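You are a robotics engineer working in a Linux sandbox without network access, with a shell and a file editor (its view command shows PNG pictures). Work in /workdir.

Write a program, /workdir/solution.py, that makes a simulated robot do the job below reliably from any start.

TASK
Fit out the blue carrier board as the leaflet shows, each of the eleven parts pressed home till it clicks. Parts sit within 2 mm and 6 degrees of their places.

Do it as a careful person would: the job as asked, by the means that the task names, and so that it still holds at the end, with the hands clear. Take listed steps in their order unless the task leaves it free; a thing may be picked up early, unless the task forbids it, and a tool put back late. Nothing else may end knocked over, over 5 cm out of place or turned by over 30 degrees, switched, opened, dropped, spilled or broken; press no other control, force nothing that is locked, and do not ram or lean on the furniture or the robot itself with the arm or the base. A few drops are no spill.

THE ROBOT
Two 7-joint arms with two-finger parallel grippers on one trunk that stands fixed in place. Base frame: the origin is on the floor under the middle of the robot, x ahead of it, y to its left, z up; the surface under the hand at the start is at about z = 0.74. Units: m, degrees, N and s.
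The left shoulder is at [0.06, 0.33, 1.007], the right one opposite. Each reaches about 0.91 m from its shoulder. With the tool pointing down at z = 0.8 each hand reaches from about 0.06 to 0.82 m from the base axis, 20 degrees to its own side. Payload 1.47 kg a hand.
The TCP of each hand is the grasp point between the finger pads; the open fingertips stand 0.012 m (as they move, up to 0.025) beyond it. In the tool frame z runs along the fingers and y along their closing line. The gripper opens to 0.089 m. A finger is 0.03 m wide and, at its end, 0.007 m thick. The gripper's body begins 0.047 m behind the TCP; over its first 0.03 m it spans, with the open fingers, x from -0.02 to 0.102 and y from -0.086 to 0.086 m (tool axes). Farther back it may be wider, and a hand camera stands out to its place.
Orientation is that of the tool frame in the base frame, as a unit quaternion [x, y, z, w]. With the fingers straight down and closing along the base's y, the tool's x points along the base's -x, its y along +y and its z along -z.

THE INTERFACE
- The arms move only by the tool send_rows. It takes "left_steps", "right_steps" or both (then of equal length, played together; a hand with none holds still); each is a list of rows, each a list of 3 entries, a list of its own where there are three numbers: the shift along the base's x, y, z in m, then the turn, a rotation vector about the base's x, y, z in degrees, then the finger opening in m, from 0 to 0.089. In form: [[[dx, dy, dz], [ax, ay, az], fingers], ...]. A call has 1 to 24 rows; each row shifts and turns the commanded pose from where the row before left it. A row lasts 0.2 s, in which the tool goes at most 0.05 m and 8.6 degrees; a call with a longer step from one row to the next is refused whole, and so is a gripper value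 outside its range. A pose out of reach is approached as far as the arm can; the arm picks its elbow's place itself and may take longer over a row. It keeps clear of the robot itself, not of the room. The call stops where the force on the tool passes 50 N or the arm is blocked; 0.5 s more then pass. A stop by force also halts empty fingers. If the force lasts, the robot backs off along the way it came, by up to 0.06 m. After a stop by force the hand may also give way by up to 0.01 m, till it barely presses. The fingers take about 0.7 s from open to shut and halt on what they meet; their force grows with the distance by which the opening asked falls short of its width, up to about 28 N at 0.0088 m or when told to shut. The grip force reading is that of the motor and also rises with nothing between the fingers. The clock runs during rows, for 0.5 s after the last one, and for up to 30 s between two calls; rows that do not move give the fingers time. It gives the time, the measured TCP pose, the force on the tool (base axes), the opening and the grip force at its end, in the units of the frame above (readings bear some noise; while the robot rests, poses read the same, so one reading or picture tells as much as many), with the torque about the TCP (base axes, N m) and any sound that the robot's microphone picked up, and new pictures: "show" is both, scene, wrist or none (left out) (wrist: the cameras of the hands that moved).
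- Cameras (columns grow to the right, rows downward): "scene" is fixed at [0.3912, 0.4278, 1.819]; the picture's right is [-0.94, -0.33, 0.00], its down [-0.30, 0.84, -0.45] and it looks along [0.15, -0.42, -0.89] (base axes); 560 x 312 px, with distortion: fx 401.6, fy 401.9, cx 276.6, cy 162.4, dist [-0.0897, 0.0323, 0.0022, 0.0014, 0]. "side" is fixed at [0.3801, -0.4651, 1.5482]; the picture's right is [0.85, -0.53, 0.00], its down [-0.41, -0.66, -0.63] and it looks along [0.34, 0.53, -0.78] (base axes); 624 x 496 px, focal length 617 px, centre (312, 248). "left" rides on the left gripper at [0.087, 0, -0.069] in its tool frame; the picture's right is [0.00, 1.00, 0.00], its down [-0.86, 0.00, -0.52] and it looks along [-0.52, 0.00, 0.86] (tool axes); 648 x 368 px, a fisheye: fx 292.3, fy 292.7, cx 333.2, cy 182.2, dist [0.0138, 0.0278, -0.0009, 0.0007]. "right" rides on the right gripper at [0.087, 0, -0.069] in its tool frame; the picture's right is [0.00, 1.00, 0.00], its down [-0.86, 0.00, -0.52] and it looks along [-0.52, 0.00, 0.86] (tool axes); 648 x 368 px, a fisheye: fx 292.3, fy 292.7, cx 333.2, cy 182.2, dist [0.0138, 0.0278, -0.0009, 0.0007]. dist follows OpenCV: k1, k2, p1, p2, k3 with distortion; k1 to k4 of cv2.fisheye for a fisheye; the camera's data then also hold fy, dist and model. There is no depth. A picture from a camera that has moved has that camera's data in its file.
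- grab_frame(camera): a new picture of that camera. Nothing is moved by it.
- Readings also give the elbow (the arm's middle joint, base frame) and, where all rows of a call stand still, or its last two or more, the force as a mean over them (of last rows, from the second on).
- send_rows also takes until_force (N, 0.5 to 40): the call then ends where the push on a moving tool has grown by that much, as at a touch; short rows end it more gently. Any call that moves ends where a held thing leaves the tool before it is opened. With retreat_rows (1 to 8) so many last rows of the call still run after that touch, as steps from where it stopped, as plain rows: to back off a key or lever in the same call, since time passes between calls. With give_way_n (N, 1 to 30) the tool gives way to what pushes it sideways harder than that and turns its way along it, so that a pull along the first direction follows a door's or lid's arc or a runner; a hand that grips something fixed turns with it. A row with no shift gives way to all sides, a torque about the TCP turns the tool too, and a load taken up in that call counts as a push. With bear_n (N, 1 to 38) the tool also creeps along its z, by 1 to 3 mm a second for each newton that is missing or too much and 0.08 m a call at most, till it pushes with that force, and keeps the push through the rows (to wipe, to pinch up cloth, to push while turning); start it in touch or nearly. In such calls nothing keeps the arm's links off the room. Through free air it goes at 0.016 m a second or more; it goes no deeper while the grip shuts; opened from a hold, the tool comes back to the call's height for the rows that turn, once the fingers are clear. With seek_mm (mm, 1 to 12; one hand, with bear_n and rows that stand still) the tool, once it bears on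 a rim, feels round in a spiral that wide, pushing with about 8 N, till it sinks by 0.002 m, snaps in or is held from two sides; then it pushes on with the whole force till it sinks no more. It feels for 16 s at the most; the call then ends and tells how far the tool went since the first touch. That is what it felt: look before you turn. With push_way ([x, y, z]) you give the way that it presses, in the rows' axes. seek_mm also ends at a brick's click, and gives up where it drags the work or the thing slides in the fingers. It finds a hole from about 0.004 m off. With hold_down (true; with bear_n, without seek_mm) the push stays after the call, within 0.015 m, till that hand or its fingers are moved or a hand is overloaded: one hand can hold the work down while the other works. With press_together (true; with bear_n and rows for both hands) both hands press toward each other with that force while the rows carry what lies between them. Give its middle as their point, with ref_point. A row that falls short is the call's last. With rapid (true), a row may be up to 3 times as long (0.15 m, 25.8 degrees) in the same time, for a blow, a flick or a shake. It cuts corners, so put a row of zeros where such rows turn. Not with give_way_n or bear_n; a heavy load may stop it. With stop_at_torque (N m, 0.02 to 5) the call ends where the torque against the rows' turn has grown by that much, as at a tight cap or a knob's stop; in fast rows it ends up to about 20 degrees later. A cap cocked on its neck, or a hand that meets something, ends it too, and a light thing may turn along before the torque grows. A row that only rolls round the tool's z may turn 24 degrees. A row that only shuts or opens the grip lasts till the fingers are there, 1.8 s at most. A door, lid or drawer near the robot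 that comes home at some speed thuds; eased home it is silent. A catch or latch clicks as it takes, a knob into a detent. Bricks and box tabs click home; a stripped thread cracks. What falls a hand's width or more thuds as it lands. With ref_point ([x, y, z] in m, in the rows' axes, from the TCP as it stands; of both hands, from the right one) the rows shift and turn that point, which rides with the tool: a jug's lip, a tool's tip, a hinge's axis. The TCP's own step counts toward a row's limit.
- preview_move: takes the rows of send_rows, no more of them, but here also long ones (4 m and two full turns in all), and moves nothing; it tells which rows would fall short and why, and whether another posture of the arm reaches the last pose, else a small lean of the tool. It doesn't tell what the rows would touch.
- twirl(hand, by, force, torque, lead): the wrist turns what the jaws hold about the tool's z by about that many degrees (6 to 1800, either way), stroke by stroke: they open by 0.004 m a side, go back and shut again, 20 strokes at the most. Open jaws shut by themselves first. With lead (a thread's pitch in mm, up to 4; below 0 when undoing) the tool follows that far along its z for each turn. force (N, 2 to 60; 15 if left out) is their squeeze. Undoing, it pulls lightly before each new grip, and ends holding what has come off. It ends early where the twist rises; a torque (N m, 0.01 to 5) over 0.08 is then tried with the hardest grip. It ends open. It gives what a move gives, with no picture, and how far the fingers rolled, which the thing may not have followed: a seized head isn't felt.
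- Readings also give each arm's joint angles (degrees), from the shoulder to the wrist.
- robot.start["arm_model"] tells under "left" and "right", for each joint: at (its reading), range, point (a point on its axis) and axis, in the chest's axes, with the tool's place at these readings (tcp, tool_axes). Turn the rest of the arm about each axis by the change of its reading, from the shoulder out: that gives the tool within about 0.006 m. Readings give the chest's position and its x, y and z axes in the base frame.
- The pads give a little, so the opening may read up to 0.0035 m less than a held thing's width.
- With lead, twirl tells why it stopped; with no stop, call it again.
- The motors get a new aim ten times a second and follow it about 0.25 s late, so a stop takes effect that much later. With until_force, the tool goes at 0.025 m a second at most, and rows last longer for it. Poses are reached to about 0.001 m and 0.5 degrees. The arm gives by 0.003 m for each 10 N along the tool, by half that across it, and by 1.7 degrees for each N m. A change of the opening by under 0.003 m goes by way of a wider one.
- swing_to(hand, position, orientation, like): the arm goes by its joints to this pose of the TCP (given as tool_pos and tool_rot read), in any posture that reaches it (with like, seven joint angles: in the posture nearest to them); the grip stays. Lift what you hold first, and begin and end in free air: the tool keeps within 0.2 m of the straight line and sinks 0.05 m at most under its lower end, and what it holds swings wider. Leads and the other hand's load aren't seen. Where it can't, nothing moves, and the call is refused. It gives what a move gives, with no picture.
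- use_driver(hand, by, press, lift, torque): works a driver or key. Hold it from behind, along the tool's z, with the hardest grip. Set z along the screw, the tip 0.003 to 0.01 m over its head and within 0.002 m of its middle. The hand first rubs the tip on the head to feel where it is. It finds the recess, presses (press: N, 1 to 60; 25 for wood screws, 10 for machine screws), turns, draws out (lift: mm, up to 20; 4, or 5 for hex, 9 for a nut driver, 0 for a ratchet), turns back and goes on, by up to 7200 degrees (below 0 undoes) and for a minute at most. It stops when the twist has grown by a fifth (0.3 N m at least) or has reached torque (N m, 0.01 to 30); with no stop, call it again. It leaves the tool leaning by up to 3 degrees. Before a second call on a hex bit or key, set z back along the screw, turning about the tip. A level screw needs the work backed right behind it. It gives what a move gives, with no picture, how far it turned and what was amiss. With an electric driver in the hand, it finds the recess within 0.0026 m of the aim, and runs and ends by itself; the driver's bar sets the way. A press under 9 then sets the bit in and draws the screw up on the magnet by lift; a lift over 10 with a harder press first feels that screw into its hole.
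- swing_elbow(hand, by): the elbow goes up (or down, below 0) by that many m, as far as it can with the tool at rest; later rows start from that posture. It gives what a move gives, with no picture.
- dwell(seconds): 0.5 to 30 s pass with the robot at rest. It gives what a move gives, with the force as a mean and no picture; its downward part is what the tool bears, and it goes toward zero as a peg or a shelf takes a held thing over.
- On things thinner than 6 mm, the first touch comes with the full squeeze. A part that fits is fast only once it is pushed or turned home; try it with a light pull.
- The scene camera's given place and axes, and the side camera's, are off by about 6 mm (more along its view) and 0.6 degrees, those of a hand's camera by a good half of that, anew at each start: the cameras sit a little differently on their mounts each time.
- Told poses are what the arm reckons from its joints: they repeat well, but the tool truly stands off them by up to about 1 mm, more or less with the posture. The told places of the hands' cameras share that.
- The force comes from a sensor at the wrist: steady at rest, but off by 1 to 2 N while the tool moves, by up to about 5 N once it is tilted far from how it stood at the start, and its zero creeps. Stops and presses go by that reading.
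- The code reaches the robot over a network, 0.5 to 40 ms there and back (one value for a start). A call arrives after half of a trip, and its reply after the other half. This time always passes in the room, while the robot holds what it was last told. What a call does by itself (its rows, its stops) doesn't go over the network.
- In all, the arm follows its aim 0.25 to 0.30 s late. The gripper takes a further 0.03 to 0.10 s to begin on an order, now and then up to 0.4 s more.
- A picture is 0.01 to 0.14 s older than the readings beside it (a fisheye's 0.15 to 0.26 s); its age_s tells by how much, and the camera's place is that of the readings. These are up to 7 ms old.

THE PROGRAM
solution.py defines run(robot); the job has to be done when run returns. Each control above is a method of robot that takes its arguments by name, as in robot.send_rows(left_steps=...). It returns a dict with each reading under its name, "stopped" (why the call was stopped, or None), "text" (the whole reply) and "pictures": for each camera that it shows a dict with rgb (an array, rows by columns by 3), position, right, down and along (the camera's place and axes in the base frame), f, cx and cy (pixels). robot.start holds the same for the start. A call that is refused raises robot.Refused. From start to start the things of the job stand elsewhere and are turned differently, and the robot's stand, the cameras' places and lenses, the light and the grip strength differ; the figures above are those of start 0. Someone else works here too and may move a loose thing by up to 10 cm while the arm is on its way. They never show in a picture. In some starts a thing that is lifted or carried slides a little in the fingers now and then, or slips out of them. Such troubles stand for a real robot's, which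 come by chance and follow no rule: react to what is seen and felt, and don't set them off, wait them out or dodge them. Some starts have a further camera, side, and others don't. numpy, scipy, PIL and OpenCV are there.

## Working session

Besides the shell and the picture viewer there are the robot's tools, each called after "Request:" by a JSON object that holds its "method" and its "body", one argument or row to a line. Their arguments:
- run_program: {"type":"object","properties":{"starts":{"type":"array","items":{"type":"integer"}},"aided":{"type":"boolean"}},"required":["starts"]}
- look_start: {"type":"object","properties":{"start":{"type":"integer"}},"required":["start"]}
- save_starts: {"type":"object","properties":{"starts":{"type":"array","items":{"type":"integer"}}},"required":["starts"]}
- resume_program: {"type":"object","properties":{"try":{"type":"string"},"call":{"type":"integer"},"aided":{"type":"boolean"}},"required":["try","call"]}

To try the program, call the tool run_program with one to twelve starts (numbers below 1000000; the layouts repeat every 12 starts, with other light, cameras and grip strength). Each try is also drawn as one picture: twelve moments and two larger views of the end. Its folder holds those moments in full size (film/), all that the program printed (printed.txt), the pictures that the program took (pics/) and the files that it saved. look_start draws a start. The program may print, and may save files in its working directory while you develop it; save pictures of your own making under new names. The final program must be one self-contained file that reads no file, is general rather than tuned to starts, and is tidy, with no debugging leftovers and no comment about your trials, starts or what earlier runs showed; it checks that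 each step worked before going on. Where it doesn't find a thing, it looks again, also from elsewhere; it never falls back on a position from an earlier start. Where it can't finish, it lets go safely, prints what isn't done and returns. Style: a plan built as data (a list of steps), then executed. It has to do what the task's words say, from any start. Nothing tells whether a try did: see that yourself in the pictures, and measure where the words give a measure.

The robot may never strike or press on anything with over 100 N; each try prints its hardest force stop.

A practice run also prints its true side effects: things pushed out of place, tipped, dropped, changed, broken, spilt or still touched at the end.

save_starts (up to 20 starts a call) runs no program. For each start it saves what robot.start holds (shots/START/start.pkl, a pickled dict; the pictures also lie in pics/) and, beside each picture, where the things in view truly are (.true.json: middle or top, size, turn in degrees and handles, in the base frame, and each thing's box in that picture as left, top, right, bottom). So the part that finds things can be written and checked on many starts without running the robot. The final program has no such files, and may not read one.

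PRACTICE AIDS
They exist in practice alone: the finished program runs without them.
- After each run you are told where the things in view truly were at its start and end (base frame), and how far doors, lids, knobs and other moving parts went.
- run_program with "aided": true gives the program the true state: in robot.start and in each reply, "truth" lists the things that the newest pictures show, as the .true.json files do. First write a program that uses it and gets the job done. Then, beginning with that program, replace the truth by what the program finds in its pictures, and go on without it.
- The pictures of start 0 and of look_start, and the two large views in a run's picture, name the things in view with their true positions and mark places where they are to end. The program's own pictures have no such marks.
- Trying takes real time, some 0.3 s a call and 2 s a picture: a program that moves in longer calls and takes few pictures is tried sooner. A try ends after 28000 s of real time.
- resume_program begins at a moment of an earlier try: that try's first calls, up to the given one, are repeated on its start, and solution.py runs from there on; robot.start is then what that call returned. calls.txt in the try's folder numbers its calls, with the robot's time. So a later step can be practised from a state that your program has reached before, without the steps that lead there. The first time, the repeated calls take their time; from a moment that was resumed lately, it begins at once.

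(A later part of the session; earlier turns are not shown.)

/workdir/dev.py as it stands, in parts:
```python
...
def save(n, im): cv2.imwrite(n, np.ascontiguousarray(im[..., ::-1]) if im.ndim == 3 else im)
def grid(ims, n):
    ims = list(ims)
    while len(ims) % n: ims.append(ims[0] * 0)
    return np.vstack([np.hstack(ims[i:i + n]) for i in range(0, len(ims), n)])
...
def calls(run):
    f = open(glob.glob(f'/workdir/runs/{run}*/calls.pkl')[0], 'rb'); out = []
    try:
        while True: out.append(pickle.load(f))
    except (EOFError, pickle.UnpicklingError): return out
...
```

Request:
{"method": "run_program", "body": {
  "starts": [0,3,4,5,6,7,8,9,10,11],
  "aided": true
}}

```text
start 0: the program ran to its end; ended at 55 s after 39 calls; force stops 0; side effects: none; picture: runs/007_start0/film.png
truly, at the start (base frame, m): red node module middle [0.761, 0.15, 0.77], turned -89.0 degrees; yellow node module middle [0.665, 0.191, 0.77], turned -89.0 degrees; green node module middle [0.76, 0.192, 0.77], turned -89.0 degrees; orange node module middle [0.666, 0.149, 0.77], turned -89.0 degrees; clock card middle [0.717, -0.14, 0.765], turned -93.0 degrees; purple radio stick middle [0.715, -0.182, 0.767], turned -93.0 degrees; power module middle [0.793, -0.039, 0.746], turned 66.0 degrees; grey relay middle [0.691, 0.225, 0.748], turned 64.0 degrees; red fuse middle [0.482, -0.148, 0.743], turned -141.0 degrees; blue fuse middle [0.48, 0.028, 0.743], turned -51.0 degrees; copper chip cooler middle [0.454, 0.099, 0.749], turned -173.0 degrees; yellow deck middle [0.577, -0.28, 0.757], turned -93.0 degrees; green patch lead middle [0.579, 0.538, 0.743]; card holder middle [0.676, -0.159, 0.747], turned -93.0 degrees; blue patch lead middle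 [0.579, 0.452, 0.743]; green deck middle [0.577, -0.432, 0.757], turned -92.0 degrees
truly, at the end (base frame, m): red node module middle [0.761, 0.15, 0.77], turned -89.0 degrees; yellow node module middle [0.665, 0.191, 0.77], turned -89.0 degrees; green node module middle [0.76, 0.192, 0.77], turned -89.0 degrees; orange node module middle [0.666, 0.149, 0.77], turned -89.0 degrees; clock card middle [0.717, -0.14, 0.765], turned -93.0 degrees; purple radio stick middle [0.715, -0.182, 0.767], turned -93.0 degrees; power module middle [0.793, -0.039, 0.746], turned 66.0 degrees; grey relay middle [0.691, 0.225, 0.748], turned 64.0 degrees; red fuse middle [0.482, -0.148, 0.743], turned -141.0 degrees; blue fuse middle [0.48, 0.028, 0.743], turned -51.0 degrees; copper chip cooler middle [0.454, 0.099, 0.749], turned -173.0 degrees; red patch lead middle [0.579, 0.367, 0.743]; green deck middle [0.577, -0.432, 0.757], turned -92.0 degrees; yellow deck middle [0.577, -0.28, 0.757], turned -93.0 degrees; yellow patch lead middle [0.58, 0.283, 0.743]; blue patch lead middle [0.579, 0.452, 0.743]
right False [ -0. -41.  -5. 150.  -3.  72. -93.] [ 36. -51. -32. 149. -26.  78. -70.] [0.0012 0.4996] 3.2
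left True [  15.   -2.   15.  122.    1.   60. -150.] [  16.   -2.   15.  122.    1.   60. -150.] [0.0004 0.2562] 9.5
left False [   5.    8.   20.  123.   -4.   49. -153.] [  13.    8.   12.  123.   -2.   49. -154.] [0.0005 0.2807] 1.1
left False [   0.   64.   41.   42.  -39.   79. -153.] [  12.   58.    8.   44.   -9.   73. -162.] [0.0004 0.3012] 2.0
left False [ 21.  27.   0.  96.  -0.  57. -69.] [ 26.  27.  -6.  96.   3.  57. -71.] [0.0004 0.1985] 3.1
left False [28. 40. -6. 86. -8. 36. 30.] [ 44.  43. -26.  86.  14.  36.  18.] [0.0014 0.5001] 3.0
left False [ 25.  20.  -1. 107.   0.  53. 114.] [ 66.  27. -48. 106.  24.  57.  98.] [0.0012 0.1146] 3.0
left False [ -0. -41.  -5. 150.  -3.  72.  -3.] [ 53. -61. -43. 147. -36.  87.  32.] [0.0009 0.5125] 2.9
right False [  14.   -2.   16.  122.    1.   60. -150.] [  86.   -3.  -54.  121.   -3.   61. -147.] [0.0012 0.6779] 30.4
right False [  -5.   10.   31.  123.   -7.   49. -150.] [  79.   14.  -56.  123.   16.   50. -166.] [0.0016 0.1146] 1.3
right False [   2.   64.   40.   40.  -38.   80. -153.] [  26.   63.  -29.   38.   25.   78. -172.] [0.0013 0.3773] 2.0
right False [ 23.  28.  -2.  95.   1.  57. -69.] [ 61.  38. -50.  94.  32.  63. -88.] [3.000e-04 4.584e-01] 3.0
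right True [ 34.  41. -12.  85.  -1.  37.  27.] [ 34.  41. -12.  85.  -1.  36.  27.] [0.0004 0.12  ] 3.0
right False [ 28.  20.  -3. 106.   1.  54. 114.] [ 50.  23. -28. 106.  13.  55. 106.] [0.001  0.6064] 2.9
right False [ -0. -41.  -5. 150.  -3.  72.  -3.] [ 39. -52. -35. 148. -27.  79.  21.] [0.0009 0.2562] 3.2

start 3: the program ran to its end; ended at 55 s after 39 calls; force stops 0; side effects: none; picture: runs/007_start3/film.png
truly, at the start (base frame, m): red node module middle [0.707, 0.166, 0.77], turned -88.0 degrees; yellow node module middle [0.611, 0.206, 0.77], turned -88.0 degrees; green node module middle [0.706, 0.208, 0.77], turned -88.0 degrees; orange node module middle [0.612, 0.164, 0.77], turned -88.0 degrees; clock card middle [0.65, -0.132, 0.765], turned -85.0 degrees; purple radio stick middle [0.654, -0.174, 0.767], turned -85.0 degrees; power module middle [0.749, 0.037, 0.746], turned 53.0 degrees; grey relay middle [0.4, 0.124, 0.748], turned -107.0 degrees; red fuse middle [0.414, -0.109, 0.743], turned -88.0 degrees; blue fuse middle [0.446, 0.12, 0.743], turned 159.0 degrees; copper chip cooler middle [0.374, 0.05, 0.749], turned -164.0 degrees; green patch lead middle [0.529, 0.538, 0.743]; blue patch lead middle [0.529, 0.452, 0.743]; green patch plug middle [0.621, 0.559, 0.746], turned -90.0 degrees; green patch plug middle [0.621, 0.516, 0.746], turned -90.0 degrees; yellow deck middle [0.527, -0.28, 0.757], turned -93.0 degrees
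truly, at the end (base frame, m): red node module middle [0.707, 0.166, 0.77], turned -88.0 degrees; yellow node module middle [0.611, 0.206, 0.77], turned -88.0 degrees; green node module middle [0.706, 0.208, 0.77], turned -88.0 degrees; orange node module middle [0.612, 0.164, 0.77], turned -88.0 degrees; clock card middle [0.65, -0.132, 0.765], turned -85.0 degrees; purple radio stick middle [0.654, -0.174, 0.767], turned -85.0 degrees; power module middle [0.749, 0.037, 0.746], turned 53.0 degrees; grey relay middle [0.4, 0.124, 0.748], turned -107.0 degrees; red fuse middle [0.414, -0.109, 0.743], turned -88.0 degrees; blue fuse middle [0.446, 0.12, 0.743], turned 159.0 degrees; copper chip cooler middle [0.374, 0.05, 0.749], turned -164.0 degrees; red patch lead middle [0.529, 0.367, 0.743]; green deck middle [0.527, -0.432, 0.757], turned -92.0 degrees; yellow deck middle [0.527, -0.28, 0.757], turned -93.0 degrees; yellow patch lead middle [0.53, 0.283, 0.743]; blue patch lead middle [0.529, 0.452, 0.743]
right False [ -0. -41.  -5. 150.  -3.  72. -93.] [ 23. -45. -24. 149. -17.  74. -80.] [0.0012 0.1621] 3.0
left True [  16.   -2.   15.  122.    1.   60. -150.] [  15.   -2.   16.  122.    1.   60. -150.] [0.0009 0.3241] 9.3
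left False [ -42.    2.   68.  132.   -2.   47. -153.] [  12.    1.   13.  132.   -1.   47. -154.] [0.0015 0.4132] 1.2
left False [  -7.   49.   37.   68.  -31.   67. -150.] [  10.   44.    9.   69.   -8.   63. -161.] [0.0006 0.3773] 2.0
left False [ 23.  20.  -2. 107.   1.  53. -69.] [ 26.  20.  -5. 107.   2.  53. -70.] [0.0004 0.1621] 3.0
left False [ 29.  33.  -6.  98. -10.  31.  33.] [ 46.  35. -24.  98.   9.  32.  20.] [0.0013 0.0359] 3.0
left False [ 30.  13.  -6. 117.   2.  50. 114.] [ 70.  18. -47. 117.  17.  52. 103.] [0.0007 0.5844] 3.1
left False [ -0. -41.  -5. 150.  -3.  72.  -3.] [ 54. -62. -43. 147. -37.  87.  32.] [0.0011 0.3801] 3.0
right False [  14.   -2.   16.  122.    1.   60. -150.] [  59.   -3.  -28.  122.   -2.   60. -148.] [0.0013 0.3624] 30.7
right False [  -0.    3.   29.  130.   -2.   48. -150.] [  57.    3.  -28.  130.    2.   48. -153.] [0.0009 0.1146] 1.0
right False [  -1.   50.   31.   65.  -27.   68. -150.] [  33.   49.  -26.   64.   20.   67. -172.] [0.0006 0.553 ] 2.0
right False [ 24.  21.  -0. 105.   0.  54. -66.] [ 64.  29. -47. 104.  25.  58. -83.] [0.001  0.1146] 3.0
right True [ 35.  35. -10.  95.  -7.  33.  33.] [ 35.  35. -10.  95.  -7.  33.  33.] [0.0003 0.1487] 3.3
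right False [ 31.  15.  -3. 114.   1.  51. 117.] [ 50.  15. -23. 115.   8.  51. 112.] [0.0004 0.3801] 3.0
right True [ -0. -41.  -5. 150.  -3.  72.  -3.] [ -1. -42.  -5. 150.  -3.  71.  -3.] [3.000e-04 3.438e-01] 3.0

start 4: the program ran to its end; ended at 56 s after 39 calls; force stops 0; side effects: none; picture: runs/007_start4/film.png
truly, at the start (base frame, m): red node module middle [0.72, 0.197, 0.77], turned -92.0 degrees; yellow node module middle [0.627, 0.243, 0.77], turned -92.0 degrees; green node module middle [0.722, 0.239, 0.77], turned -92.0 degrees; orange node module middle [0.625, 0.201, 0.77], turned -92.0 degrees; clock card middle [0.677, -0.08, 0.765], turned -86.0 degrees; purple radio stick middle [0.68, -0.121, 0.767], turned -86.0 degrees; power module middle [0.402, 0.117, 0.746], turned -176.0 degrees; grey relay middle [0.727, 0.047, 0.748], turned 163.0 degrees; red fuse middle [0.716, 0.004, 0.743], turned -27.0 degrees; blue fuse middle [0.455, 0.031, 0.743], turned -4.0 degrees; copper chip cooler middle [0.392, -0.015, 0.749], turned 109.0 degrees; yellow deck middle [0.527, -0.23, 0.757], turned -93.0 degrees; green patch lead middle [0.529, 0.588, 0.743]; card holder middle [0.639, -0.103, 0.747], turned -86.0 degrees; blue patch lead middle [0.529, 0.502, 0.743]; green deck middle [0.527, -0.382, 0.757], turned -92.0 degrees
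truly, at the end (base frame, m): red node module middle [0.72, 0.197, 0.77], turned -92.0 degrees; yellow node module middle [0.627, 0.243, 0.77], turned -92.0 degrees; green node module middle [0.722, 0.239, 0.77], turned -92.0 degrees; orange node module middle [0.625, 0.201, 0.77], turned -92.0 degrees; clock card middle [0.677, -0.08, 0.765], turned -86.0 degrees; purple radio stick middle [0.68, -0.121, 0.767], turned -86.0 degrees; power module middle [0.402, 0.117, 0.746], turned -176.0 degrees; grey relay middle [0.727, 0.047, 0.748], turned 163.0 degrees; red fuse middle [0.716, 0.004, 0.743], turned -27.0 degrees; blue fuse middle [0.455, 0.031, 0.743], turned -4.0 degrees; copper chip cooler middle [0.392, -0.015, 0.749], turned 109.0 degrees; green deck middle [0.527, -0.382, 0.757], turned -92.0 degrees; yellow patch lead middle [0.53, 0.333, 0.743]; red patch lead middle [0.529, 0.417, 0.743]; yellow deck middle [0.527, -0.23, 0.757], turned -93.0 degrees; blue patch lead middle [0.529, 0.502, 0.743]
right False [ -0. -41.  -5. 150.  -3.  72. -93.] [ 23. -46. -23. 149. -17.  74. -79.] [0.0016 0.1621] 3.0
left True [  15.   -2.   15.  122.    1.   60. -150.] [   5.   -2.   25.  122.    1.   60. -150.] [0.0003 0.2562] 9.2
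left False [  21.   -3.   -3.  136.   -0.   47. -162.] [  -0.   -3.   18.  136.    2.   47. -163.] [0.0007 0.4132] 1.4
left False [ -20.   52.   50.   71.  -41.   70. -150.] [   2.   42.   13.   73.  -12.   62. -164.] [0.0007 0.351 ] 2.0
left False [ 17.  17.  -2. 111.   1.  52. -75.] [ 13.  17.   2. 111.  -1.  52. -74.] [0.0008 0.3032] 3.0
left False [ 23.  29.  -4. 104.  -9.  28.  27.] [ 35.  30. -18. 104.   4.  28.  18.] [0.0012 0.1659] 3.1
left False [ 22.   9.  -4. 121.   1.  49. 108.] [ 53.  12. -36. 121.   9.  50. 102.] [0.001  0.1621] 3.1
left False [ -0. -41.  -5. 150.  -3.  72.  -3.] [ 46. -56. -38. 148. -31.  82.  26.] [0.0007 0.2807] 3.1
right False [  15.   -2.   15.  122.    1.   60. -150.] [  58.   -2.  -27.  122.   -1.   60. -148.] [0.0018 0.2292] 31.1
right False [  44.    9.  -10.  122.    2.   49. -147.] [  58.    9.  -24.  122.    5.   49. -149.] [0.0005 0.1985] 1.2
right False [  12.   55.   22.   52.  -21.   72. -150.] [  32.   55.  -20.   51.   16.   72. -165.] [0.0009 0.5937] 2.0
right False [ 35.  27.  -6.  96.   3.  57. -63.] [ 64.  34. -43.  95.  26.  61. -76.] [0.0006 0.5185] 3.2
right True [ 40.  41. -12.  84.  -5.  38.  36.] [ 40.  41. -12.  84.  -5.  38.  36.] [0.0008 0.1659] 3.1
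right False [ 33.  20.  -0. 106.   0.  54. 123.] [ 56.  22. -25. 106.  11.  54. 116.] [0.0007 0.397 ] 3.1
right True [ -0. -41.  -5. 150.  -3.  72.  -3.] [ -1. -41.  -5. 150.  -3.  72.  -3.] [0.0004 0.    ] 3.1

start 5: the program ran to its end; ended at 51 s after 39 calls; force stops 0; side effects: none; picture: runs/007_start5/film.png
truly, at the start (base frame, m): red node module middle [0.717, 0.053, 0.77], turned -90.0 degrees; yellow node module middle [0.622, 0.095, 0.77], turned -90.0 degrees; green node module middle [0.717, 0.095, 0.77], turned -90.0 degrees; orange node module middle [0.622, 0.053, 0.77], turned -90.0 degrees; clock card middle [0.669, -0.233, 0.765], turned -87.0 degrees; purple radio stick middle [0.671, -0.274, 0.767], turned -87.0 degrees; power module middle [0.585, 0.022, 0.752], turned -90.0 degrees; grey relay middle [0.35, -0.014, 0.748], turned 105.0 degrees; red fuse middle [0.396, -0.253, 0.743], turned 23.0 degrees; blue fuse middle [0.738, -0.078, 0.743], turned 151.0 degrees; copper chip cooler middle [0.433, -0.057, 0.749], turned -113.0 degrees; yellow deck middle [0.527, -0.38, 0.757], turned -93.0 degrees; yellow patch lead middle [0.53, 0.183, 0.743]; card holder middle [0.63, -0.256, 0.747], turned -87.0 degrees; red patch lead middle [0.529, 0.267, 0.743]; module holder middle [0.624, 0.074, 0.747], turned -90.0 degrees
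truly, at the end (base frame, m): red node module middle [0.717, 0.053, 0.77], turned -90.0 degrees; yellow node module middle [0.622, 0.095, 0.77], turned -90.0 degrees; green node module middle [0.717, 0.095, 0.77], turned -90.0 degrees; orange node module middle [0.622, 0.053, 0.77], turned -90.0 degrees; clock card middle [0.669, -0.233, 0.765], turned -87.0 degrees; purple radio stick middle [0.671, -0.274, 0.767], turned -87.0 degrees; power module middle [0.585, 0.022, 0.752], turned -90.0 degrees; grey relay middle [0.35, -0.014, 0.748], turned 105.0 degrees; red fuse middle [0.396, -0.253, 0.743], turned 23.0 degrees; blue fuse middle [0.738, -0.078, 0.743], turned 151.0 degrees; copper chip cooler middle [0.433, -0.057, 0.749], turned -113.0 degrees; yellow deck middle [0.527, -0.38, 0.757], turned -93.0 degrees; blue patch lead middle [0.529, 0.352, 0.743]; green patch lead middle [0.529, 0.438, 0.743]; red patch lead middle [0.529, 0.267, 0.743]; green deck middle [0.527, -0.532, 0.757], turned -92.0 degrees
right False [ -0. -41.  -5. 150.  -3.  72. -93.] [ 36. -51. -33. 149. -25.  78. -71.] [0.0013 0.2563] 3.0
left False [  15.   -2.   16.  122.    1.   60. -150.] [  58.   -2.  -27.  122.   -1.   60. -149.] [0.0003 0.2562] 4.4
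left False [  37.   10.   -1.  120.    0.   50. -144.] [  59.   12.  -23.  120.    6.   50. -148.] [0.0009 0.1146] 1.2
left False [  15.   58.   19.   46.  -19.   74. -150.] [  32.   58.  -20.   45.   16.   74. -162.] [0.0015 0.3407] 2.0
left False [ 32.  29.  -2.  94.   1.  58. -60.] [ 63.  35. -40.  93.  25.  62. -74.] [4.000e-04 4.361e-01] 3.0
left True [39. 43. -9. 81. -8. 40. 39.] [39. 43. -9. 81. -8. 40. 39.] [0.0008 0.2319] 3.0
left False [ 39.  22.  -5. 103.   2.  55. 123.] [ 54.  23. -22. 103.  10.  55. 118.] [0.0012 0.3032] 3.0
left True [ -0. -41.  -5. 150.  -3.  72.  -3.] [ -1. -41.  -5. 150.  -3.  72.  -3.] [1.000e-04 2.292e-01] 3.2
right False [  15.   -2.   16.  122.    1.   60. -150.] [  85.   -3.  -54.  122.   -3.   60. -147.] [0.0018 0.3438] 25.8
right False [  50.   -4.  -34.  137.   -3.   47. -162.] [  80.   -8.  -64.  137.  -10.   47. -157.] [0.0007 0.1146] 1.3
right True [ -23.   53.   54.   72.  -44.   70. -150.] [ -23.   52.   52.   72.  -43.   70. -151.] [0.0003 0.2658] 3.0
right False [  8.  16.   6. 112.  -2.  52. -75.] [-30.  23.  48. 111. -21.  54. -62.] [0.0015 0.2292] 3.0
right False [ 18.  28.  -1. 105. -12.  28.  27.] [  2.  30.  17. 104. -28.  30.  38.] [0.0007 0.12  ] 3.0
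right False [  7.   9.  10. 123.  -2.  49. 108.] [  8.   8.   9. 123.  -1.  49. 108.] [0.0005 0.3339] 3.0
right True [ -6. -41.  -0. 150.  -0.  72.  -6.] [ -5. -41.  -1. 150.  -0.  72.  -6.] [0.0007 0.2562] 3.0

start 6: the program ran to its end; ended at 55 s after 39 calls; force stops 0; side effects: none; picture: runs/007_start6/film.png
truly, at the start (base frame, m): red node module middle [0.717, 0.11, 0.77], turned -91.0 degrees; yellow node module middle [0.623, 0.155, 0.77], turned -91.0 degrees; green node module middle [0.718, 0.152, 0.77], turned -91.0 degrees; orange node module middle [0.622, 0.113, 0.77], turned -91.0 degrees; clock card middle [0.722, -0.172, 0.765], turned -81.0 degrees; purple radio stick middle [0.729, -0.213, 0.767], turned -81.0 degrees; power module middle [0.418, 0.047, 0.746], turned -97.0 degrees; grey relay middle [0.73, 0.035, 0.748], turned 35.0 degrees; red fuse middle [0.381, -0.212, 0.743], turned 98.0 degrees; blue fuse middle [0.385, -0.257, 0.743], turned 135.0 degrees; copper chip cooler middle [0.746, -0.024, 0.749], turned 18.0 degrees; yellow deck middle [0.527, -0.33, 0.757], turned -93.0 degrees; card holder middle [0.686, -0.199, 0.747], turned -81.0 degrees; blue deck middle [0.667, -0.33, 0.757], turned -87.0 degrees; green patch lead middle [0.529, 0.488, 0.743]; green deck middle [0.527, -0.482, 0.757], turned -92.0 degrees
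truly, at the end (base frame, m): red node module middle [0.717, 0.11, 0.77], turned -91.0 degrees; yellow node module middle [0.623, 0.155, 0.77], turned -91.0 degrees; green node module middle [0.718, 0.152, 0.77], turned -91.0 degrees; orange node module middle [0.622, 0.113, 0.77], turned -91.0 degrees; clock card middle [0.722, -0.172, 0.765], turned -81.0 degrees; purple radio stick middle [0.729, -0.213, 0.767], turned -81.0 degrees; power module middle [0.418, 0.047, 0.746], turned -97.0 degrees; grey relay middle [0.73, 0.035, 0.748], turned 35.0 degrees; red fuse middle [0.381, -0.212, 0.743], turned 98.0 degrees; blue fuse middle [0.385, -0.257, 0.743], turned 135.0 degrees; copper chip cooler middle [0.746, -0.024, 0.749], turned 18.0 degrees; yellow deck middle [0.527, -0.33, 0.757], turned -93.0 degrees; blue patch lead middle [0.529, 0.402, 0.743]; red patch lead middle [0.529, 0.317, 0.743]; green deck middle [0.527, -0.482, 0.757], turned -92.0 degrees; green patch lead middle [0.529, 0.488, 0.743]
right False [ -0. -41.  -5. 150.  -3.  72. -93.] [ 37. -51. -33. 148. -26.  79. -70.] [0.0011 0.3624] 3.0
left True [  15.   -2.   15.  122.    1.   60. -150.] [   7.   -2.   23.  122.    1.   60. -150.] [0.0009 0.2807] 9.3
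left False [  20.    6.   12.  126.   -2.   48. -147.] [   9.    6.   24.  126.   -4.   48. -145.] [0.0004 0.3241] 1.0
left False [   6.   52.   26.   59.  -24.   69. -150.] [  11.   51.   17.   58.  -15.   69. -154.] [0.0006 0.4871] 2.1
left False [ 27.  24.   0. 100.  -0.  55. -63.] [ 22.  24.   6. 100.  -3.  56. -61.] [0.0008 0.3339] 3.0
left False [36. 38. -9. 90. -8. 36. 36.] [ 44.  39. -18.  90.   1.  36.  31.] [0.0014 0.3999] 3.1
left False [ 33.  18.  -3. 110.   1.  52. 120.] [ 64.  21. -36. 110.  16.  53. 110.] [0.0006 0.2807] 3.0
left True [ -0. -41.  -5. 150.  -3.  72.  -3.] [ -1. -42.  -5. 150.  -3.  72.  -3.] [0.0004 0.2807] 3.0
right False [  15.   -2.   16.  122.    1.   60. -150.] [  85.   -3.  -54.  122.   -2.   60. -148.] [0.0016 0.6171] 30.4
right False [   4.   -1.   18.  135.    1.   47. -159.] [  79.   -2.  -58.  134.   -2.   47. -157.] [3.000e-04 4.725e-01] 1.2
right False [ -14.   50.   44.   70.  -36.   68. -150.] [  27.   44.  -23.   72.   16.   63. -175.] [0.0004 0.3954] 2.0
right False [ 19.  18.  -1. 110.   0.  53. -72.] [ 56.  24. -43. 109.  19.  55. -85.] [0.0008 0.2292] 3.1
right True [ 30.  31. -10. 102.  -5.  29.  27.] [ 30.  31.  -9. 102.  -6.  29.  27.] [0.0005 0.2199] 3.0
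right False [ 25.  11.  -4. 120.   1.  50. 111.] [ 44.  12. -23. 119.   6.  50. 107.] [0.0008 0.4584] 2.9
right True [ -0. -41.  -5. 150.  -3.  72.  -3.] [ -1. -42.  -5. 150.  -3.  71.  -3.] [0.0007 0.3624] 2.9

start 7: the program ran to its end; ended at 54 s after 39 calls; force stops 0; side effects: none; picture: runs/007_start7/film.png
truly, at the start (base frame, m): red node module middle [0.694, 0.162, 0.77], turned -84.0 degrees; yellow node module middle [0.595, 0.195, 0.77], turned -84.0 degrees; green node module middle [0.689, 0.204, 0.77], turned -84.0 degrees; orange node module middle [0.599, 0.153, 0.77], turned -84.0 degrees; clock card middle [0.626, -0.143, 0.765], turned -91.0 degrees; purple radio stick middle [0.625, -0.184, 0.767], turned -91.0 degrees; power module middle [0.738, 0.055, 0.746], turned 155.0 degrees; grey relay middle [0.435, 0.082, 0.748], turned -6.0 degrees; red fuse middle [0.46, -0.026, 0.743], turned 53.0 degrees; blue fuse middle [0.749, -0.079, 0.743], turned 60.0 degrees; copper chip cooler middle [0.428, -0.19, 0.749], turned 7.0 degrees; yellow deck middle [0.527, -0.28, 0.757], turned -93.0 degrees; card holder middle [0.586, -0.163, 0.747], turned -91.0 degrees; blue deck middle [0.667, -0.28, 0.757], turned -87.0 degrees; green deck middle [0.527, -0.432, 0.757], turned -92.0 degrees; yellow patch lead middle [0.53, 0.283, 0.743]
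truly, at the end (base frame, m): red node module middle [0.694, 0.162, 0.77], turned -84.0 degrees; yellow node module middle [0.595, 0.195, 0.77], turned -84.0 degrees; green node module middle [0.689, 0.204, 0.77], turned -84.0 degrees; orange node module middle [0.599, 0.153, 0.77], turned -84.0 degrees; clock card middle [0.626, -0.143, 0.765], turned -91.0 degrees; purple radio stick middle [0.625, -0.184, 0.767], turned -91.0 degrees; power module middle [0.738, 0.055, 0.746], turned 155.0 degrees; grey relay middle [0.435, 0.082, 0.748], turned -6.0 degrees; red fuse middle [0.46, -0.026, 0.743], turned 53.0 degrees; blue fuse middle [0.749, -0.079, 0.743], turned 60.0 degrees; copper chip cooler middle [0.428, -0.19, 0.749], turned 7.0 degrees; red patch lead middle [0.529, 0.367, 0.743]; green deck middle [0.527, -0.432, 0.757], turned -92.0 degrees; yellow deck middle [0.527, -0.28, 0.757], turned -93.0 degrees; yellow patch lead middle [0.53, 0.283, 0.743]; blue patch lead middle [0.529, 0.452, 0.743]
right False [ -0. -41.  -5. 150.  -3.  72. -93.] [ 46. -57. -39. 148. -32.  83. -63.] [0.0014 0.1985] 3.0
left False [  15.   -2.   16.  122.    1.   60. -150.] [  42.   -2.  -11.  122.   -0.   60. -149.] [0.0005 0.1985] 4.4
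left False [ -52.    1.   78.  133.   -2.   47. -153.] [  39.    0.  -13.  133.    0.   47. -154.] [0.0003 0.1146] 1.3
left False [  -6.   48.   36.   69.  -30.   67. -150.] [  24.   44.  -14.   70.    9.   62. -169.] [0.0013 0.0438] 2.2
left False [ 24.  19.  -3. 108.   1.  53. -69.] [ 51.  22. -32. 107.  14.  54. -78.] [0.0008 0.1985] 3.0
left False [ 34.  33. -11.  99.  -5.  31.  30.] [ 64.  43. -46.  98.  35.  36.   5.] [0.0004 0.3744] 3.0
left False [ 32.  12.  -7. 118.   2.  50. 114.] [ 91.  36. -75. 115.  41.  62.  87.] [0.0008 0.4791] 3.0
left False [ -0. -41.  -5. 150.  -3.  72.  -3.] [ 140.   47. -154.  150.   20.   75.  -26.] [0.0013 0.5251] 3.0
right False [  15.   -2.   16.  122.    1.   60. -150.] [ 119.  -21.  -82.  121.  -23.   64. -132.] [0.0017 0.4725] 26.2
right True [  -5.    3.   34.  130.   -2.   47. -150.] [  13.    2.   16.  130.   -1.   47. -151.] [0.0004 0.3438] 3.2
right False [  -1.   49.   31.   66.  -27.   67. -150.] [  11.   45.   11.   67.  -10.   64. -157.] [0.0008 0.4155] 2.8
right False [ 24.  21.  -0. 105.   0.  54. -66.] [ 26.  21.  -3. 105.   1.  54. -67.] [0.001  0.3032] 3.9
right False [ 31.  34.  -5.  96. -11.  33.  36.] [ 47.  36. -24.  96.   7.  32.  25.] [0.0007 0.5232] 3.0
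right False [ 31.  14.  -4. 115.   1.  51. 117.] [ 70.  19. -45. 115.  17.  52. 106.] [0.0012 0.4996] 3.0
right False [ -0. -41.  -5. 150.  -3.  72.  -3.] [ 53. -61. -42. 147. -36.  87.  32.] [0.0008 0.4132] 3.1

start 8: the program ran to its end; ended at 53 s after 39 calls; force stops 0; side effects: none; picture: runs/007_start8/film.png
truly, at the start (base frame, m): red node module middle [0.717, 0.103, 0.77], turned -90.0 degrees; yellow node module middle [0.622, 0.145, 0.77], turned -90.0 degrees; green node module middle [0.717, 0.145, 0.77], turned -90.0 degrees; orange node module middle [0.622, 0.103, 0.77], turned -90.0 degrees; clock card middle [0.637, -0.192, 0.765], turned -98.0 degrees; purple radio stick middle [0.631, -0.233, 0.767], turned -98.0 degrees; power module middle [0.416, 0.126, 0.746], turned -17.0 degrees; grey relay middle [0.437, 0.025, 0.748], turned 132.0 degrees; red fuse middle [0.411, -0.141, 0.743], turned 59.0 degrees; blue fuse middle [0.387, -0.084, 0.743], turned -14.0 degrees; copper chip cooler middle [0.383, 0.049, 0.749], turned -21.0 degrees; yellow deck middle [0.527, -0.33, 0.757], turned -93.0 degrees; card holder middle [0.594, -0.207, 0.747], turned -98.0 degrees; yellow patch lead middle [0.53, 0.233, 0.743]; red patch lead middle [0.529, 0.317, 0.743]; yellow patch plug middle [0.621, 0.254, 0.746], turned -90.0 degrees
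truly, at the end (base frame, m): red node module middle [0.717, 0.103, 0.77], turned -90.0 degrees; yellow node module middle [0.622, 0.145, 0.77], turned -90.0 degrees; green node module middle [0.717, 0.145, 0.77], turned -90.0 degrees; orange node module middle [0.622, 0.103, 0.77], turned -90.0 degrees; clock card middle [0.637, -0.192, 0.765], turned -98.0 degrees; purple radio stick middle [0.631, -0.233, 0.767], turned -98.0 degrees; power module middle [0.416, 0.126, 0.746], turned -17.0 degrees; grey relay middle [0.437, 0.025, 0.748], turned 132.0 degrees; red fuse middle [0.411, -0.141, 0.743], turned 59.0 degrees; blue fuse middle [0.387, -0.084, 0.743], turned -14.0 degrees; copper chip cooler middle [0.383, 0.049, 0.749], turned -21.0 degrees; yellow deck middle [0.527, -0.33, 0.757], turned -93.0 degrees; blue patch lead middle [0.529, 0.402, 0.743]; red patch lead middle [0.529, 0.317, 0.743]; green deck middle [0.527, -0.482, 0.757], turned -92.0 degrees; green patch lead middle [0.529, 0.488, 0.743]
right False [ -0. -41.  -5. 150.  -3.  72. -93.] [ 34. -50. -32. 149. -24.  78. -72.] [0.0011 0.1985] 3.0
left False [  15.   -2.   15.  122.    1.   60. -150.] [ 110.   -9.  -76.  122.  -10.   61. -142.] [0.0011 0.1146] 5.3
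left False [  45.    5.  -14.  127.    2.   48. -150.] [ 100.   15.  -71.  126.   18.   50. -162.] [0.0009 0.1146] 1.8
left False [   5.   51.   27.   60.  -24.   69. -150.] [  38.   53.  -35.   59.   28.   70. -172.] [0.002  0.2947] 2.8
left False [ 33.  24.  -8. 101.   4.  55. -66.] [ 74.  39. -59. 100.  37.  64. -87.] [0.0021 0.1403] 3.7
left True [ 40.  38. -13.  91.  -4.  35.  33.] [ 39.  38. -13.  91.  -4.  35.  33.] [0.0005 0.1659] 3.2
left False [ 31.  17.  -1. 111.   0.  52. 120.] [ 55.  19. -27. 111.  11.  53. 113.] [0.0012 0.2292] 3.0
left True [ -0. -41.  -5. 150.  -3.  72.  -3.] [ -0. -42.  -5. 150.  -3.  72.  -3.] [0.001  0.1146] 3.0
right False [  15.   -2.   16.  122.    1.   60. -150.] [  79.   -3.  -48.  122.   -2.   60. -148.] [0.0016 0.1146] 28.9
right False [  80.   -2.  -58.  134.   -2.   47. -156.] [  74.   -2.  -52.  134.   -2.   47. -156.] [0.0013 0.1985] 1.4
right False [ -12.   50.   42.   70.  -35.   68. -150.] [  28.   45.  -23.   71.   17.   63. -176.] [0.001  0.3943] 2.2
right False [ 22.  18.  -3. 109.   1.  53. -72.] [ 58.  24. -44. 108.  21.  55. -85.] [0.0009 0.3032] 3.0
right True [ 32.  31. -11. 101.  -5.  29.  27.] [ 32.  31. -11. 101.  -4.  29.  26.] [0.0005 0.0359] 2.9
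right False [ 30.  11.  -8. 119.   2.  50. 111.] [ 48.  12. -27. 120.   7.  50. 108.] [0.001  0.3624] 3.0
right True [ -0. -41.  -5. 150.  -3.  72.  -3.] [ -1. -41.  -5. 150.  -3.  72.  -3.] [0.0005 0.2562] 3.0

start 9: the program ran to its end; ended at 50 s after 39 calls; force stops 0; side effects: none; picture: runs/007_start9/film.png
truly, at the start (base frame, m): red node module middle [0.702, 0.103, 0.77], turned -89.0 degrees; yellow node module middle [0.607, 0.144, 0.77], turned -89.0 degrees; green node module middle [0.702, 0.145, 0.77], turned -89.0 degrees; orange node module middle [0.607, 0.102, 0.77], turned -89.0 degrees; clock card middle [0.648, -0.19, 0.765], turned -92.0 degrees; purple radio stick middle [0.647, -0.231, 0.767], turned -92.0 degrees; power module middle [0.403, -0.066, 0.746], turned 8.0 degrees; grey relay middle [0.402, -0.005, 0.748], turned -42.0 degrees; red fuse middle [0.734, -0.137, 0.743], turned -110.0 degrees; blue fuse middle [0.731, -0.199, 0.743], turned 97.0 degrees; copper chip cooler middle [0.492, -0.187, 0.749], turned -35.0 degrees; module holder middle [0.61, 0.123, 0.747], turned -89.0 degrees; yellow patch lead middle [0.53, 0.233, 0.743]; yellow deck middle [0.527, -0.33, 0.757], turned -93.0 degrees; yellow patch plug middle [0.621, 0.211, 0.746], turned -90.0 degrees; card holder middle [0.607, -0.209, 0.747], turned -92.0 degrees
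truly, at the end (base frame, m): red node module middle [0.702, 0.103, 0.77], turned -89.0 degrees; yellow node module middle [0.607, 0.144, 0.77], turned -89.0 degrees; green node module middle [0.702, 0.145, 0.77], turned -89.0 degrees; orange node module middle [0.607, 0.102, 0.77], turned -89.0 degrees; clock card middle [0.648, -0.19, 0.765], turned -92.0 degrees; purple radio stick middle [0.647, -0.231, 0.767], turned -92.0 degrees; power module middle [0.403, -0.066, 0.746], turned 8.0 degrees; grey relay middle [0.402, -0.005, 0.748], turned -42.0 degrees; red fuse middle [0.734, -0.137, 0.743], turned -110.0 degrees; blue fuse middle [0.731, -0.199, 0.743], turned 97.0 degrees; copper chip cooler middle [0.492, -0.187, 0.749], turned -35.0 degrees; yellow deck middle [0.527, -0.33, 0.757], turned -93.0 degrees; blue patch lead middle [0.529, 0.402, 0.743]; red patch lead middle [0.529, 0.317, 0.743]; green deck middle [0.527, -0.482, 0.757], turned -92.0 degrees; green patch lead middle [0.529, 0.488, 0.743]
right False [ -0. -41.  -5. 150.  -3.  72. -93.] [ 37. -51. -33. 148. -26.  78. -70.] [0.0004 0.1146] 3.0
left False [  15.   -2.   16.  122.    1.   60. -150.] [  28.   -2.    3.  122.    0.   60. -150.] [0.0009 0.1621] 4.2
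left False [  13.    6.   18.  126.   -2.   48. -147.] [  28.    6.    4.  126.   -0.   48. -148.] [0.0008 0.1146] 0.9
left False [   5.   52.   27.   59.  -25.   70. -150.] [  20.   49.   -0.   60.   -1.   67. -160.] [0.001  0.2178] 2.1
left False [ 25.  24.   2. 101.  -1.  55. -63.] [ 40.  25. -16. 101.   8.  56. -69.] [0.0008 0.5125] 3.0
left False [35. 38. -8. 90. -9. 36. 36.] [ 56.  43. -34.  90.  20.  37.  19.] [0.0007 0.2319] 3.2
left False [ 31.  17.  -1. 110.   0.  52. 120.] [ 81.  30. -58. 110.  30.  57. 100.] [0.0007 0.573 ] 3.0
left False [ -0. -41.  -5. 150.  -3.  72.  -3.] [ 62. -69. -46. 146. -42.  93.  38.] [0.0009 0.2562] 3.1
right False [  15.   -2.   15.  122.    1.   60. -150.] [  85.   -4.  -53.  122.   -4.   60. -147.] [0.0007 0.3438] 25.7
right False [  95.   -2.  -73.  134.   -3.   47. -156.] [  79.   -1.  -57.  134.   -1.   47. -157.] [0.0015 0.3801] 1.3
right False [ -13.   51.   43.   69.  -36.   68. -150.] [  28.   45.  -23.   70.   17.   63. -176.] [0.0008 0.2398] 2.2
right False [ 21.  19.  -3. 109.   1.  53. -72.] [ 57.  25. -44. 108.  20.  55. -85.] [0.0014 0.1146] 2.9
right True [ 31.  32. -10. 101.  -5.  30.  27.] [ 31.  32. -11. 101.  -4.  30.  27.] [0.0008 0.364 ] 3.0
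right False [ 28.  11.  -6. 119.   2.  50. 111.] [ 46.  12. -25. 119.   7.  50. 107.] [0.0012 0.1403] 3.0
right False [ -0. -41.  -5. 150.  -3.  72.  -3.] [ 38. -52. -34. 148. -27.  79.  21.] [0.0008 0.1621] 3.0

start 10: the program ran to its end; ended at 50 s after 39 calls; force stops 0; side effects: none; picture: runs/007_start10/film.png
truly, at the start (base frame, m): red node module middle [0.709, 0.095, 0.77], turned -91.0 degrees; yellow node module middle [0.614, 0.138, 0.77], turned -91.0 degrees; green node module middle [0.709, 0.137, 0.77], turned -91.0 degrees; orange node module middle [0.614, 0.096, 0.77], turned -91.0 degrees; clock card middle [0.667, -0.178, 0.765], turned -85.0 degrees; purple radio stick middle [0.671, -0.22, 0.767], turned -85.0 degrees; power module middle [0.424, 0.066, 0.746], turned 19.0 degrees; grey relay middle [0.402, -0.073, 0.748], turned -56.0 degrees; red fuse middle [0.549, -0.232, 0.743], turned -129.0 degrees; blue fuse middle [0.744, -0.236, 0.743], turned 38.0 degrees; copper chip cooler middle [0.46, -0.226, 0.749], turned -4.0 degrees; yellow deck middle [0.527, -0.33, 0.757], turned -93.0 degrees; yellow patch lead middle [0.53, 0.233, 0.743]; card holder middle [0.629, -0.202, 0.747], turned -85.0 degrees; blue deck middle [0.667, -0.33, 0.757], turned -87.0 degrees; module holder middle [0.617, 0.117, 0.747], turned -91.0 degrees
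truly, at the end (base frame, m): red node module middle [0.709, 0.095, 0.77], turned -91.0 degrees; yellow node module middle [0.614, 0.138, 0.77], turned -91.0 degrees; green node module middle [0.709, 0.137, 0.77], turned -91.0 degrees; orange node module middle [0.614, 0.096, 0.77], turned -91.0 degrees; clock card middle [0.667, -0.178, 0.765], turned -85.0 degrees; purple radio stick middle [0.671, -0.22, 0.767], turned -85.0 degrees; power module middle [0.424, 0.066, 0.746], turned 19.0 degrees; grey relay middle [0.402, -0.073, 0.748], turned -56.0 degrees; red fuse middle [0.549, -0.232, 0.743], turned -129.0 degrees; blue fuse middle [0.744, -0.236, 0.743], turned 38.0 degrees; copper chip cooler middle [0.46, -0.226, 0.749], turned -4.0 degrees; yellow deck middle [0.527, -0.33, 0.757], turned -93.0 degrees; blue patch lead middle [0.529, 0.402, 0.743]; red patch lead middle [0.529, 0.317, 0.743]; green deck middle [0.527, -0.482, 0.757], turned -92.0 degrees; green patch lead middle [0.529, 0.488, 0.743]
right False [-11. -41.   4. 150.   3.  72. -99.] [-142.   52.  146.  148.  -27.   79.  -69.] [0.0008 0.2563] 3.0
left False [  16.   -2.   15.  122.    1.   60. -150.] [  42.   -2.  -11.  122.   -0.   60. -149.] [0.0008 0.2807] 4.0
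left False [  40.    6.  -10.  126.    1.   48. -150.] [  41.    6.  -10.  126.    2.   48. -150.] [0.0006 0.1146] 1.0
left False [   5.   53.   28.   57.  -25.   70. -150.] [  25.   51.  -10.   57.    7.   68. -164.] [0.0013 0.4415] 2.1
left False [ 24.  24.   2. 100.  -1.  56. -63.] [ 51.  27. -29. 100.  15.  57. -74.] [0.0005 0.1621] 3.0
left False [35. 38. -7. 89. -9. 36. 36.] [ 63.  48. -45.  88.  32.  41.  12.] [0.0007 0.3523] 3.0
left False [ 30.  18.  -0. 110.   0.  52. 120.] [ 88.  39. -69. 108.  40.  63.  93.] [0.0008 0.2807] 3.0
left False [ -0. -41.  -5. 150.  -3.  72.  -3.] [ 140.   47. -154.  149.   20.   75.  -26.] [0.0011 0.1621] 3.0
right True [  14.   -2.   16.  122.    1.   60. -150.] [   4.   -2.   26.  122.    1.   60. -150.] [0.0004 0.2562] 26.1
right False [ -50.   -1.   72.  133.    1.   47. -159.] [   0.   -0.   22.  134.    1.   47. -159.] [0.0006 0.4725] 1.2
right False [ -12.   51.   43.   68.  -37.   69. -150.] [   3.   45.   16.   69.  -14.   64. -160.] [0.001  0.3162] 2.0
right False [ 21.  19.  -2. 108.   1.  53. -72.] [ 14.  19.   5. 108.  -2.  53. -70.] [0.0007 0.1146] 3.0
right False [ 26.  32.  -5. 100. -10.  30.  30.] [ 37.  33. -17. 100.   2.  30.  22.] [0.0009 0.1659] 3.1
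right False [ 27.  12.  -6. 118.   1.  50. 111.] [ 55.  14. -35. 118.  10.  51. 105.] [0.0006 0.1985] 3.0
right False [ -0. -41.  -5. 150.  -3.  72.  -3.] [ 45. -56. -38. 148. -31.  82.  25.] [0.0005 0.3438] 3.0

start 11: the program ran to its end; ended at 52 s after 39 calls; force stops 0; side effects: none; picture: runs/007_start11/film.png
truly, at the start (base frame, m): red node module middle [0.717, 0.103, 0.77], turned -90.0 degrees; yellow node module middle [0.622, 0.145, 0.77], turned -90.0 degrees; green node module middle [0.717, 0.145, 0.77], turned -90.0 degrees; orange node module middle [0.622, 0.103, 0.77], turned -90.0 degrees; clock card middle [0.714, -0.184, 0.765], turned -90.0 degrees; purple radio stick middle [0.714, -0.226, 0.767], turned -90.0 degrees; power module middle [0.666, 0.195, 0.75], turned -75.0 degrees; grey relay middle [0.419, 0.064, 0.748], turned 150.0 degrees; red fuse middle [0.414, -0.005, 0.743], turned 10.0 degrees; blue fuse middle [0.767, -0.067, 0.743], turned 122.0 degrees; copper chip cooler middle [0.428, -0.093, 0.749], turned 178.0 degrees; red patch lead middle [0.529, 0.317, 0.743]; yellow patch lead middle [0.53, 0.233, 0.743]; blue patch lead middle [0.529, 0.402, 0.743]; yellow patch plug middle [0.621, 0.254, 0.746], turned -90.0 degrees; red patch plug middle [0.621, 0.296, 0.746], turned -90.0 degrees
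truly, at the end (base frame, m): red node module middle [0.717, 0.103, 0.77], turned -90.0 degrees; yellow node module middle [0.622, 0.145, 0.77], turned -90.0 degrees; green node module middle [0.717, 0.145, 0.77], turned -90.0 degrees; orange node module middle [0.622, 0.103, 0.77], turned -90.0 degrees; clock card middle [0.714, -0.184, 0.765], turned -90.0 degrees; purple radio stick middle [0.714, -0.226, 0.767], turned -90.0 degrees; power module middle [0.666, 0.195, 0.75], turned -75.0 degrees; grey relay middle [0.419, 0.064, 0.748], turned 150.0 degrees; red fuse middle [0.414, -0.005, 0.743], turned 10.0 degrees; blue fuse middle [0.767, -0.067, 0.743], turned 122.0 degrees; copper chip cooler middle [0.428, -0.093, 0.749], turned 178.0 degrees; yellow deck middle [0.527, -0.33, 0.757], turned -93.0 degrees; blue patch lead middle [0.529, 0.402, 0.743]; red patch lead middle [0.529, 0.317, 0.743]; green deck middle [0.527, -0.482, 0.757], turned -92.0 degrees; yellow patch lead middle [0.53, 0.233, 0.743]
right False [ -0. -41.  -5. 150.  -3.  72. -93.] [ 37. -51. -33. 148. -26.  78. -70.] [0.0012 0.3624] 3.0
left False [  15.   -2.   16.  122.    1.   60. -150.] [  91.   -4.  -60.  122.   -4.   60. -146.] [0.0005 0.2562] 4.5
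left False [  45.    5.  -14.  127.    2.   48. -150.] [  91.   11.  -61.  127.   12.   49. -158.] [0.0011 0.1621] 0.9
left False [   5.   51.   27.   60.  -24.   69. -150.] [  38.   54.  -36.   59.   29.   71. -173.] [0.0007 0.6534] 2.0
left False [ 33.  24.  -8. 101.   4.  55. -66.] [ 74.  39. -59.  99.  37.  64. -87.] [0.0008 0.397 ] 2.9
left True [ 40.  38. -13.  91.  -4.  35.  33.] [ 39.  38. -13.  91.  -4.  35.  33.] [0.0007 0.2496] 3.1
left False [ 31.  17.  -1. 111.   0.  52. 120.] [ 55.  19. -27. 111.  11.  53. 113.] [0.0016 0.4208] 3.0
left True [ -0. -41.  -5. 150.  -3.  72.  -3.] [ -0. -42.  -5. 150.  -3.  72.  -3.] [0.0005 0.1621] 3.0
right False [  15.   -2.   16.  122.    1.   60. -150.] [  88.   -4.  -56.  122.   -4.   60. -146.] [0.0012 0.2562] 26.5
right False [  80.   -2.  -58.  134.   -2.   47. -156.] [  83.   -2.  -60.  134.   -2.   47. -156.] [0.0016 0.3438] 2.0
right False [ -12.   50.   42.   70.  -35.   68. -150.] [  28.   45.  -23.   70.   17.   64. -176.] [0.0007 0.4703] 2.0
right False [ 22.  18.  -3. 109.   1.  53. -72.] [ 58.  24. -44. 108.  20.  56. -85.] [0.0009 0.3339] 3.2
right True [ 32.  31. -11. 101.  -5.  29.  27.] [ 32.  31. -10. 101.  -5.  30.  27.] [0.001 0.138] 3.1
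right False [ 30.  11.  -8. 119.   2.  50. 111.] [ 47.  12. -26. 119.   7.  50. 108.] [0.0007 0.3624] 2.9
right True [ -0. -41.  -5. 150.  -3.  72.  -3.] [ -1. -42.  -5. 150.  -3.  72.  -3.] [0.0006 0.3438] 2.9
```

View /workdir/start0/pics/000_side.png

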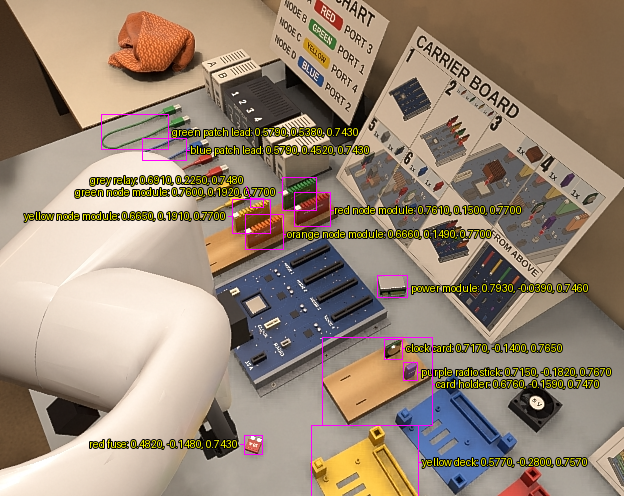

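```bash
cd /workdir && cat > /tmp/a.py <<'E'
exec(open('/workdir/dev.py').read())
C = calls('007_start5')
ims=[c[2]['pictures'][c[1]['camera']]['rgb'] for c in C if c[0]=='grab_frame']
save('v/a.png', grid(ims[:6],2))
print(C[0][2]['truth'][:3]); print(C[0][2].keys())
E
python3 /tmp/a.py; cat fit1.py | head -60
```

```text
[{'name': 'red node module', 'centre': [0.717, 0.053, 0.77], 'size': [0.008, 0.066, 0.047], 'yaw': -90.0, 'tilt': 0, 'foot_top_z': [0.747, 0.794]}, {'name': 'yellow node module', 'centre': [0.622, 0.095, 0.77], 'size': [0.008, 0.066, 0.047], 'yaw': -90.0, 'tilt': 0, 'foot_top_z': [0.747, 0.794]}, {'name': 'green node module', 'centre': [0.717, 0.095, 0.77], 'size': [0.008, 0.066, 0.047], 'yaw': -90.0, 'tilt': 0, 'foot_top_z': [0.747, 0.794]}]
dict_keys(['stopped', 'text', 't', 'left_tool_pos', 'left_tool_rot', 'left_wrist_force', 'left_torque', 'left_grip_width', 'left_grasp_force', 'left_joint angles', 'left_elbow', 'right_tool_pos', 'right_tool_rot', 'right_wrist_force', 'right_torque', 'right_grip_width', 'right_grasp_force', 'right_joint angles', 'right_elbow', 'chest position', 'chest axes', 'truth', 'pictures', 'arm_model'])
from dev import *
log=pickle.load(open(f'runs/004_start8/log.pkl','rb'))
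mounts,offs,B=pickle.load(open('cal8.pkl','rb'))
V=list(offs)
views=[View(log[i][3],log[i][0],0.0888,mounts) for i in V]
for v in views:
    v.scene=[(Shape(finger_boxes(v.opening),0),v.tool)]
boxes=board_boxes()
S=Shape(boxes,3); obs=[]; out={}
for side in mounts:
    vs=[v for v in views if v.side==side]; ids=[i for i in V if log[i][0]==side]
    Bs=shifted(B,-np.mean([offs[i][:3] for i in ids],0))
    Bs[2,3]=0.76-{'left':0.00013,'right':0.0005}[side]; mounts[side][:3]+=views[0].told[:3,:3].T@EZ*(Bs[2,3]-B[2,3]); ols=[Outline(v,S,Bs,v.scene) for v in vs]
    def loc(p): return [inverse(nudged(v.told,p[12+6*j:18+6*j])@twist(p[:6]))@nudged(Bs,p[6:12]) for j,v in enumerate(vs)]
    p=adjust(ols,loc,np.r_[mounts[side],np.zeros(6+6*len(vs))],np.r_[spread(4,.5),spread((3,3,.01),(.2,.2,1)),np.tile(spread(.2,.06),len(vs))],(3,2,1.5))
    mounts[side]=p[:6]; Bs=nudged(Bs,p[6:12]); out[side]=Bs
    Cc=[]
    for j,v in enumerate(vs):
        v.offset=p[12+6*j:18+6*j]; obs.append((v,Bs,v.scene))
        l=log[ids[j]];T=pose(l[2][side+'_tool_pos'],Rotation.from_quat(l[2][side+'_tool_rot']).as_matrix())
        Cc.append(difference(T@CAMERA,nudged(v.told,v.offset)))
    print(side,p[:6]*1e3,Bs[:3,3],p[9:12]/DEG,'\n cam',np.std(p[12:].reshape(-1,6),0)*1e3,'\n  tool',np.mean(Cc,0)*1e3,np.std(Cc,0)*1e3)
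    #(l) for ol,l in zip(ols,loc(p))],0))
show_faces(refit_faces(obs,boxes,3,keyf=lambda i:int(i) if i in (1,7,9,10,11,13,14) else 99,fixed=[('z',0)]),40)
pickle.dump((mounts,out),open('cal8b.pkl','wb'))

for side in mounts:
    fo=[(v,v.camera@inverse(twist(mounts[side]))@inverse(CAMERA),[]) for v in views if v.side==side]
    print(side); show_faces(refit_faces(fo,finger_boxes(0.0888),1.5,reach=4,prior=1),30)
    F=Shape(finger_boxes(0.0888),1.5); ims=globals().get('ims',[])+[overlay(fo[1][0],[(F,fo[1][1])],carry(fo[1][1],np.array([0,s*0.05,0])),0.035,450,[],0.5) for s in (-1,1)]
save('v/a.png',grid(ims,4))
```

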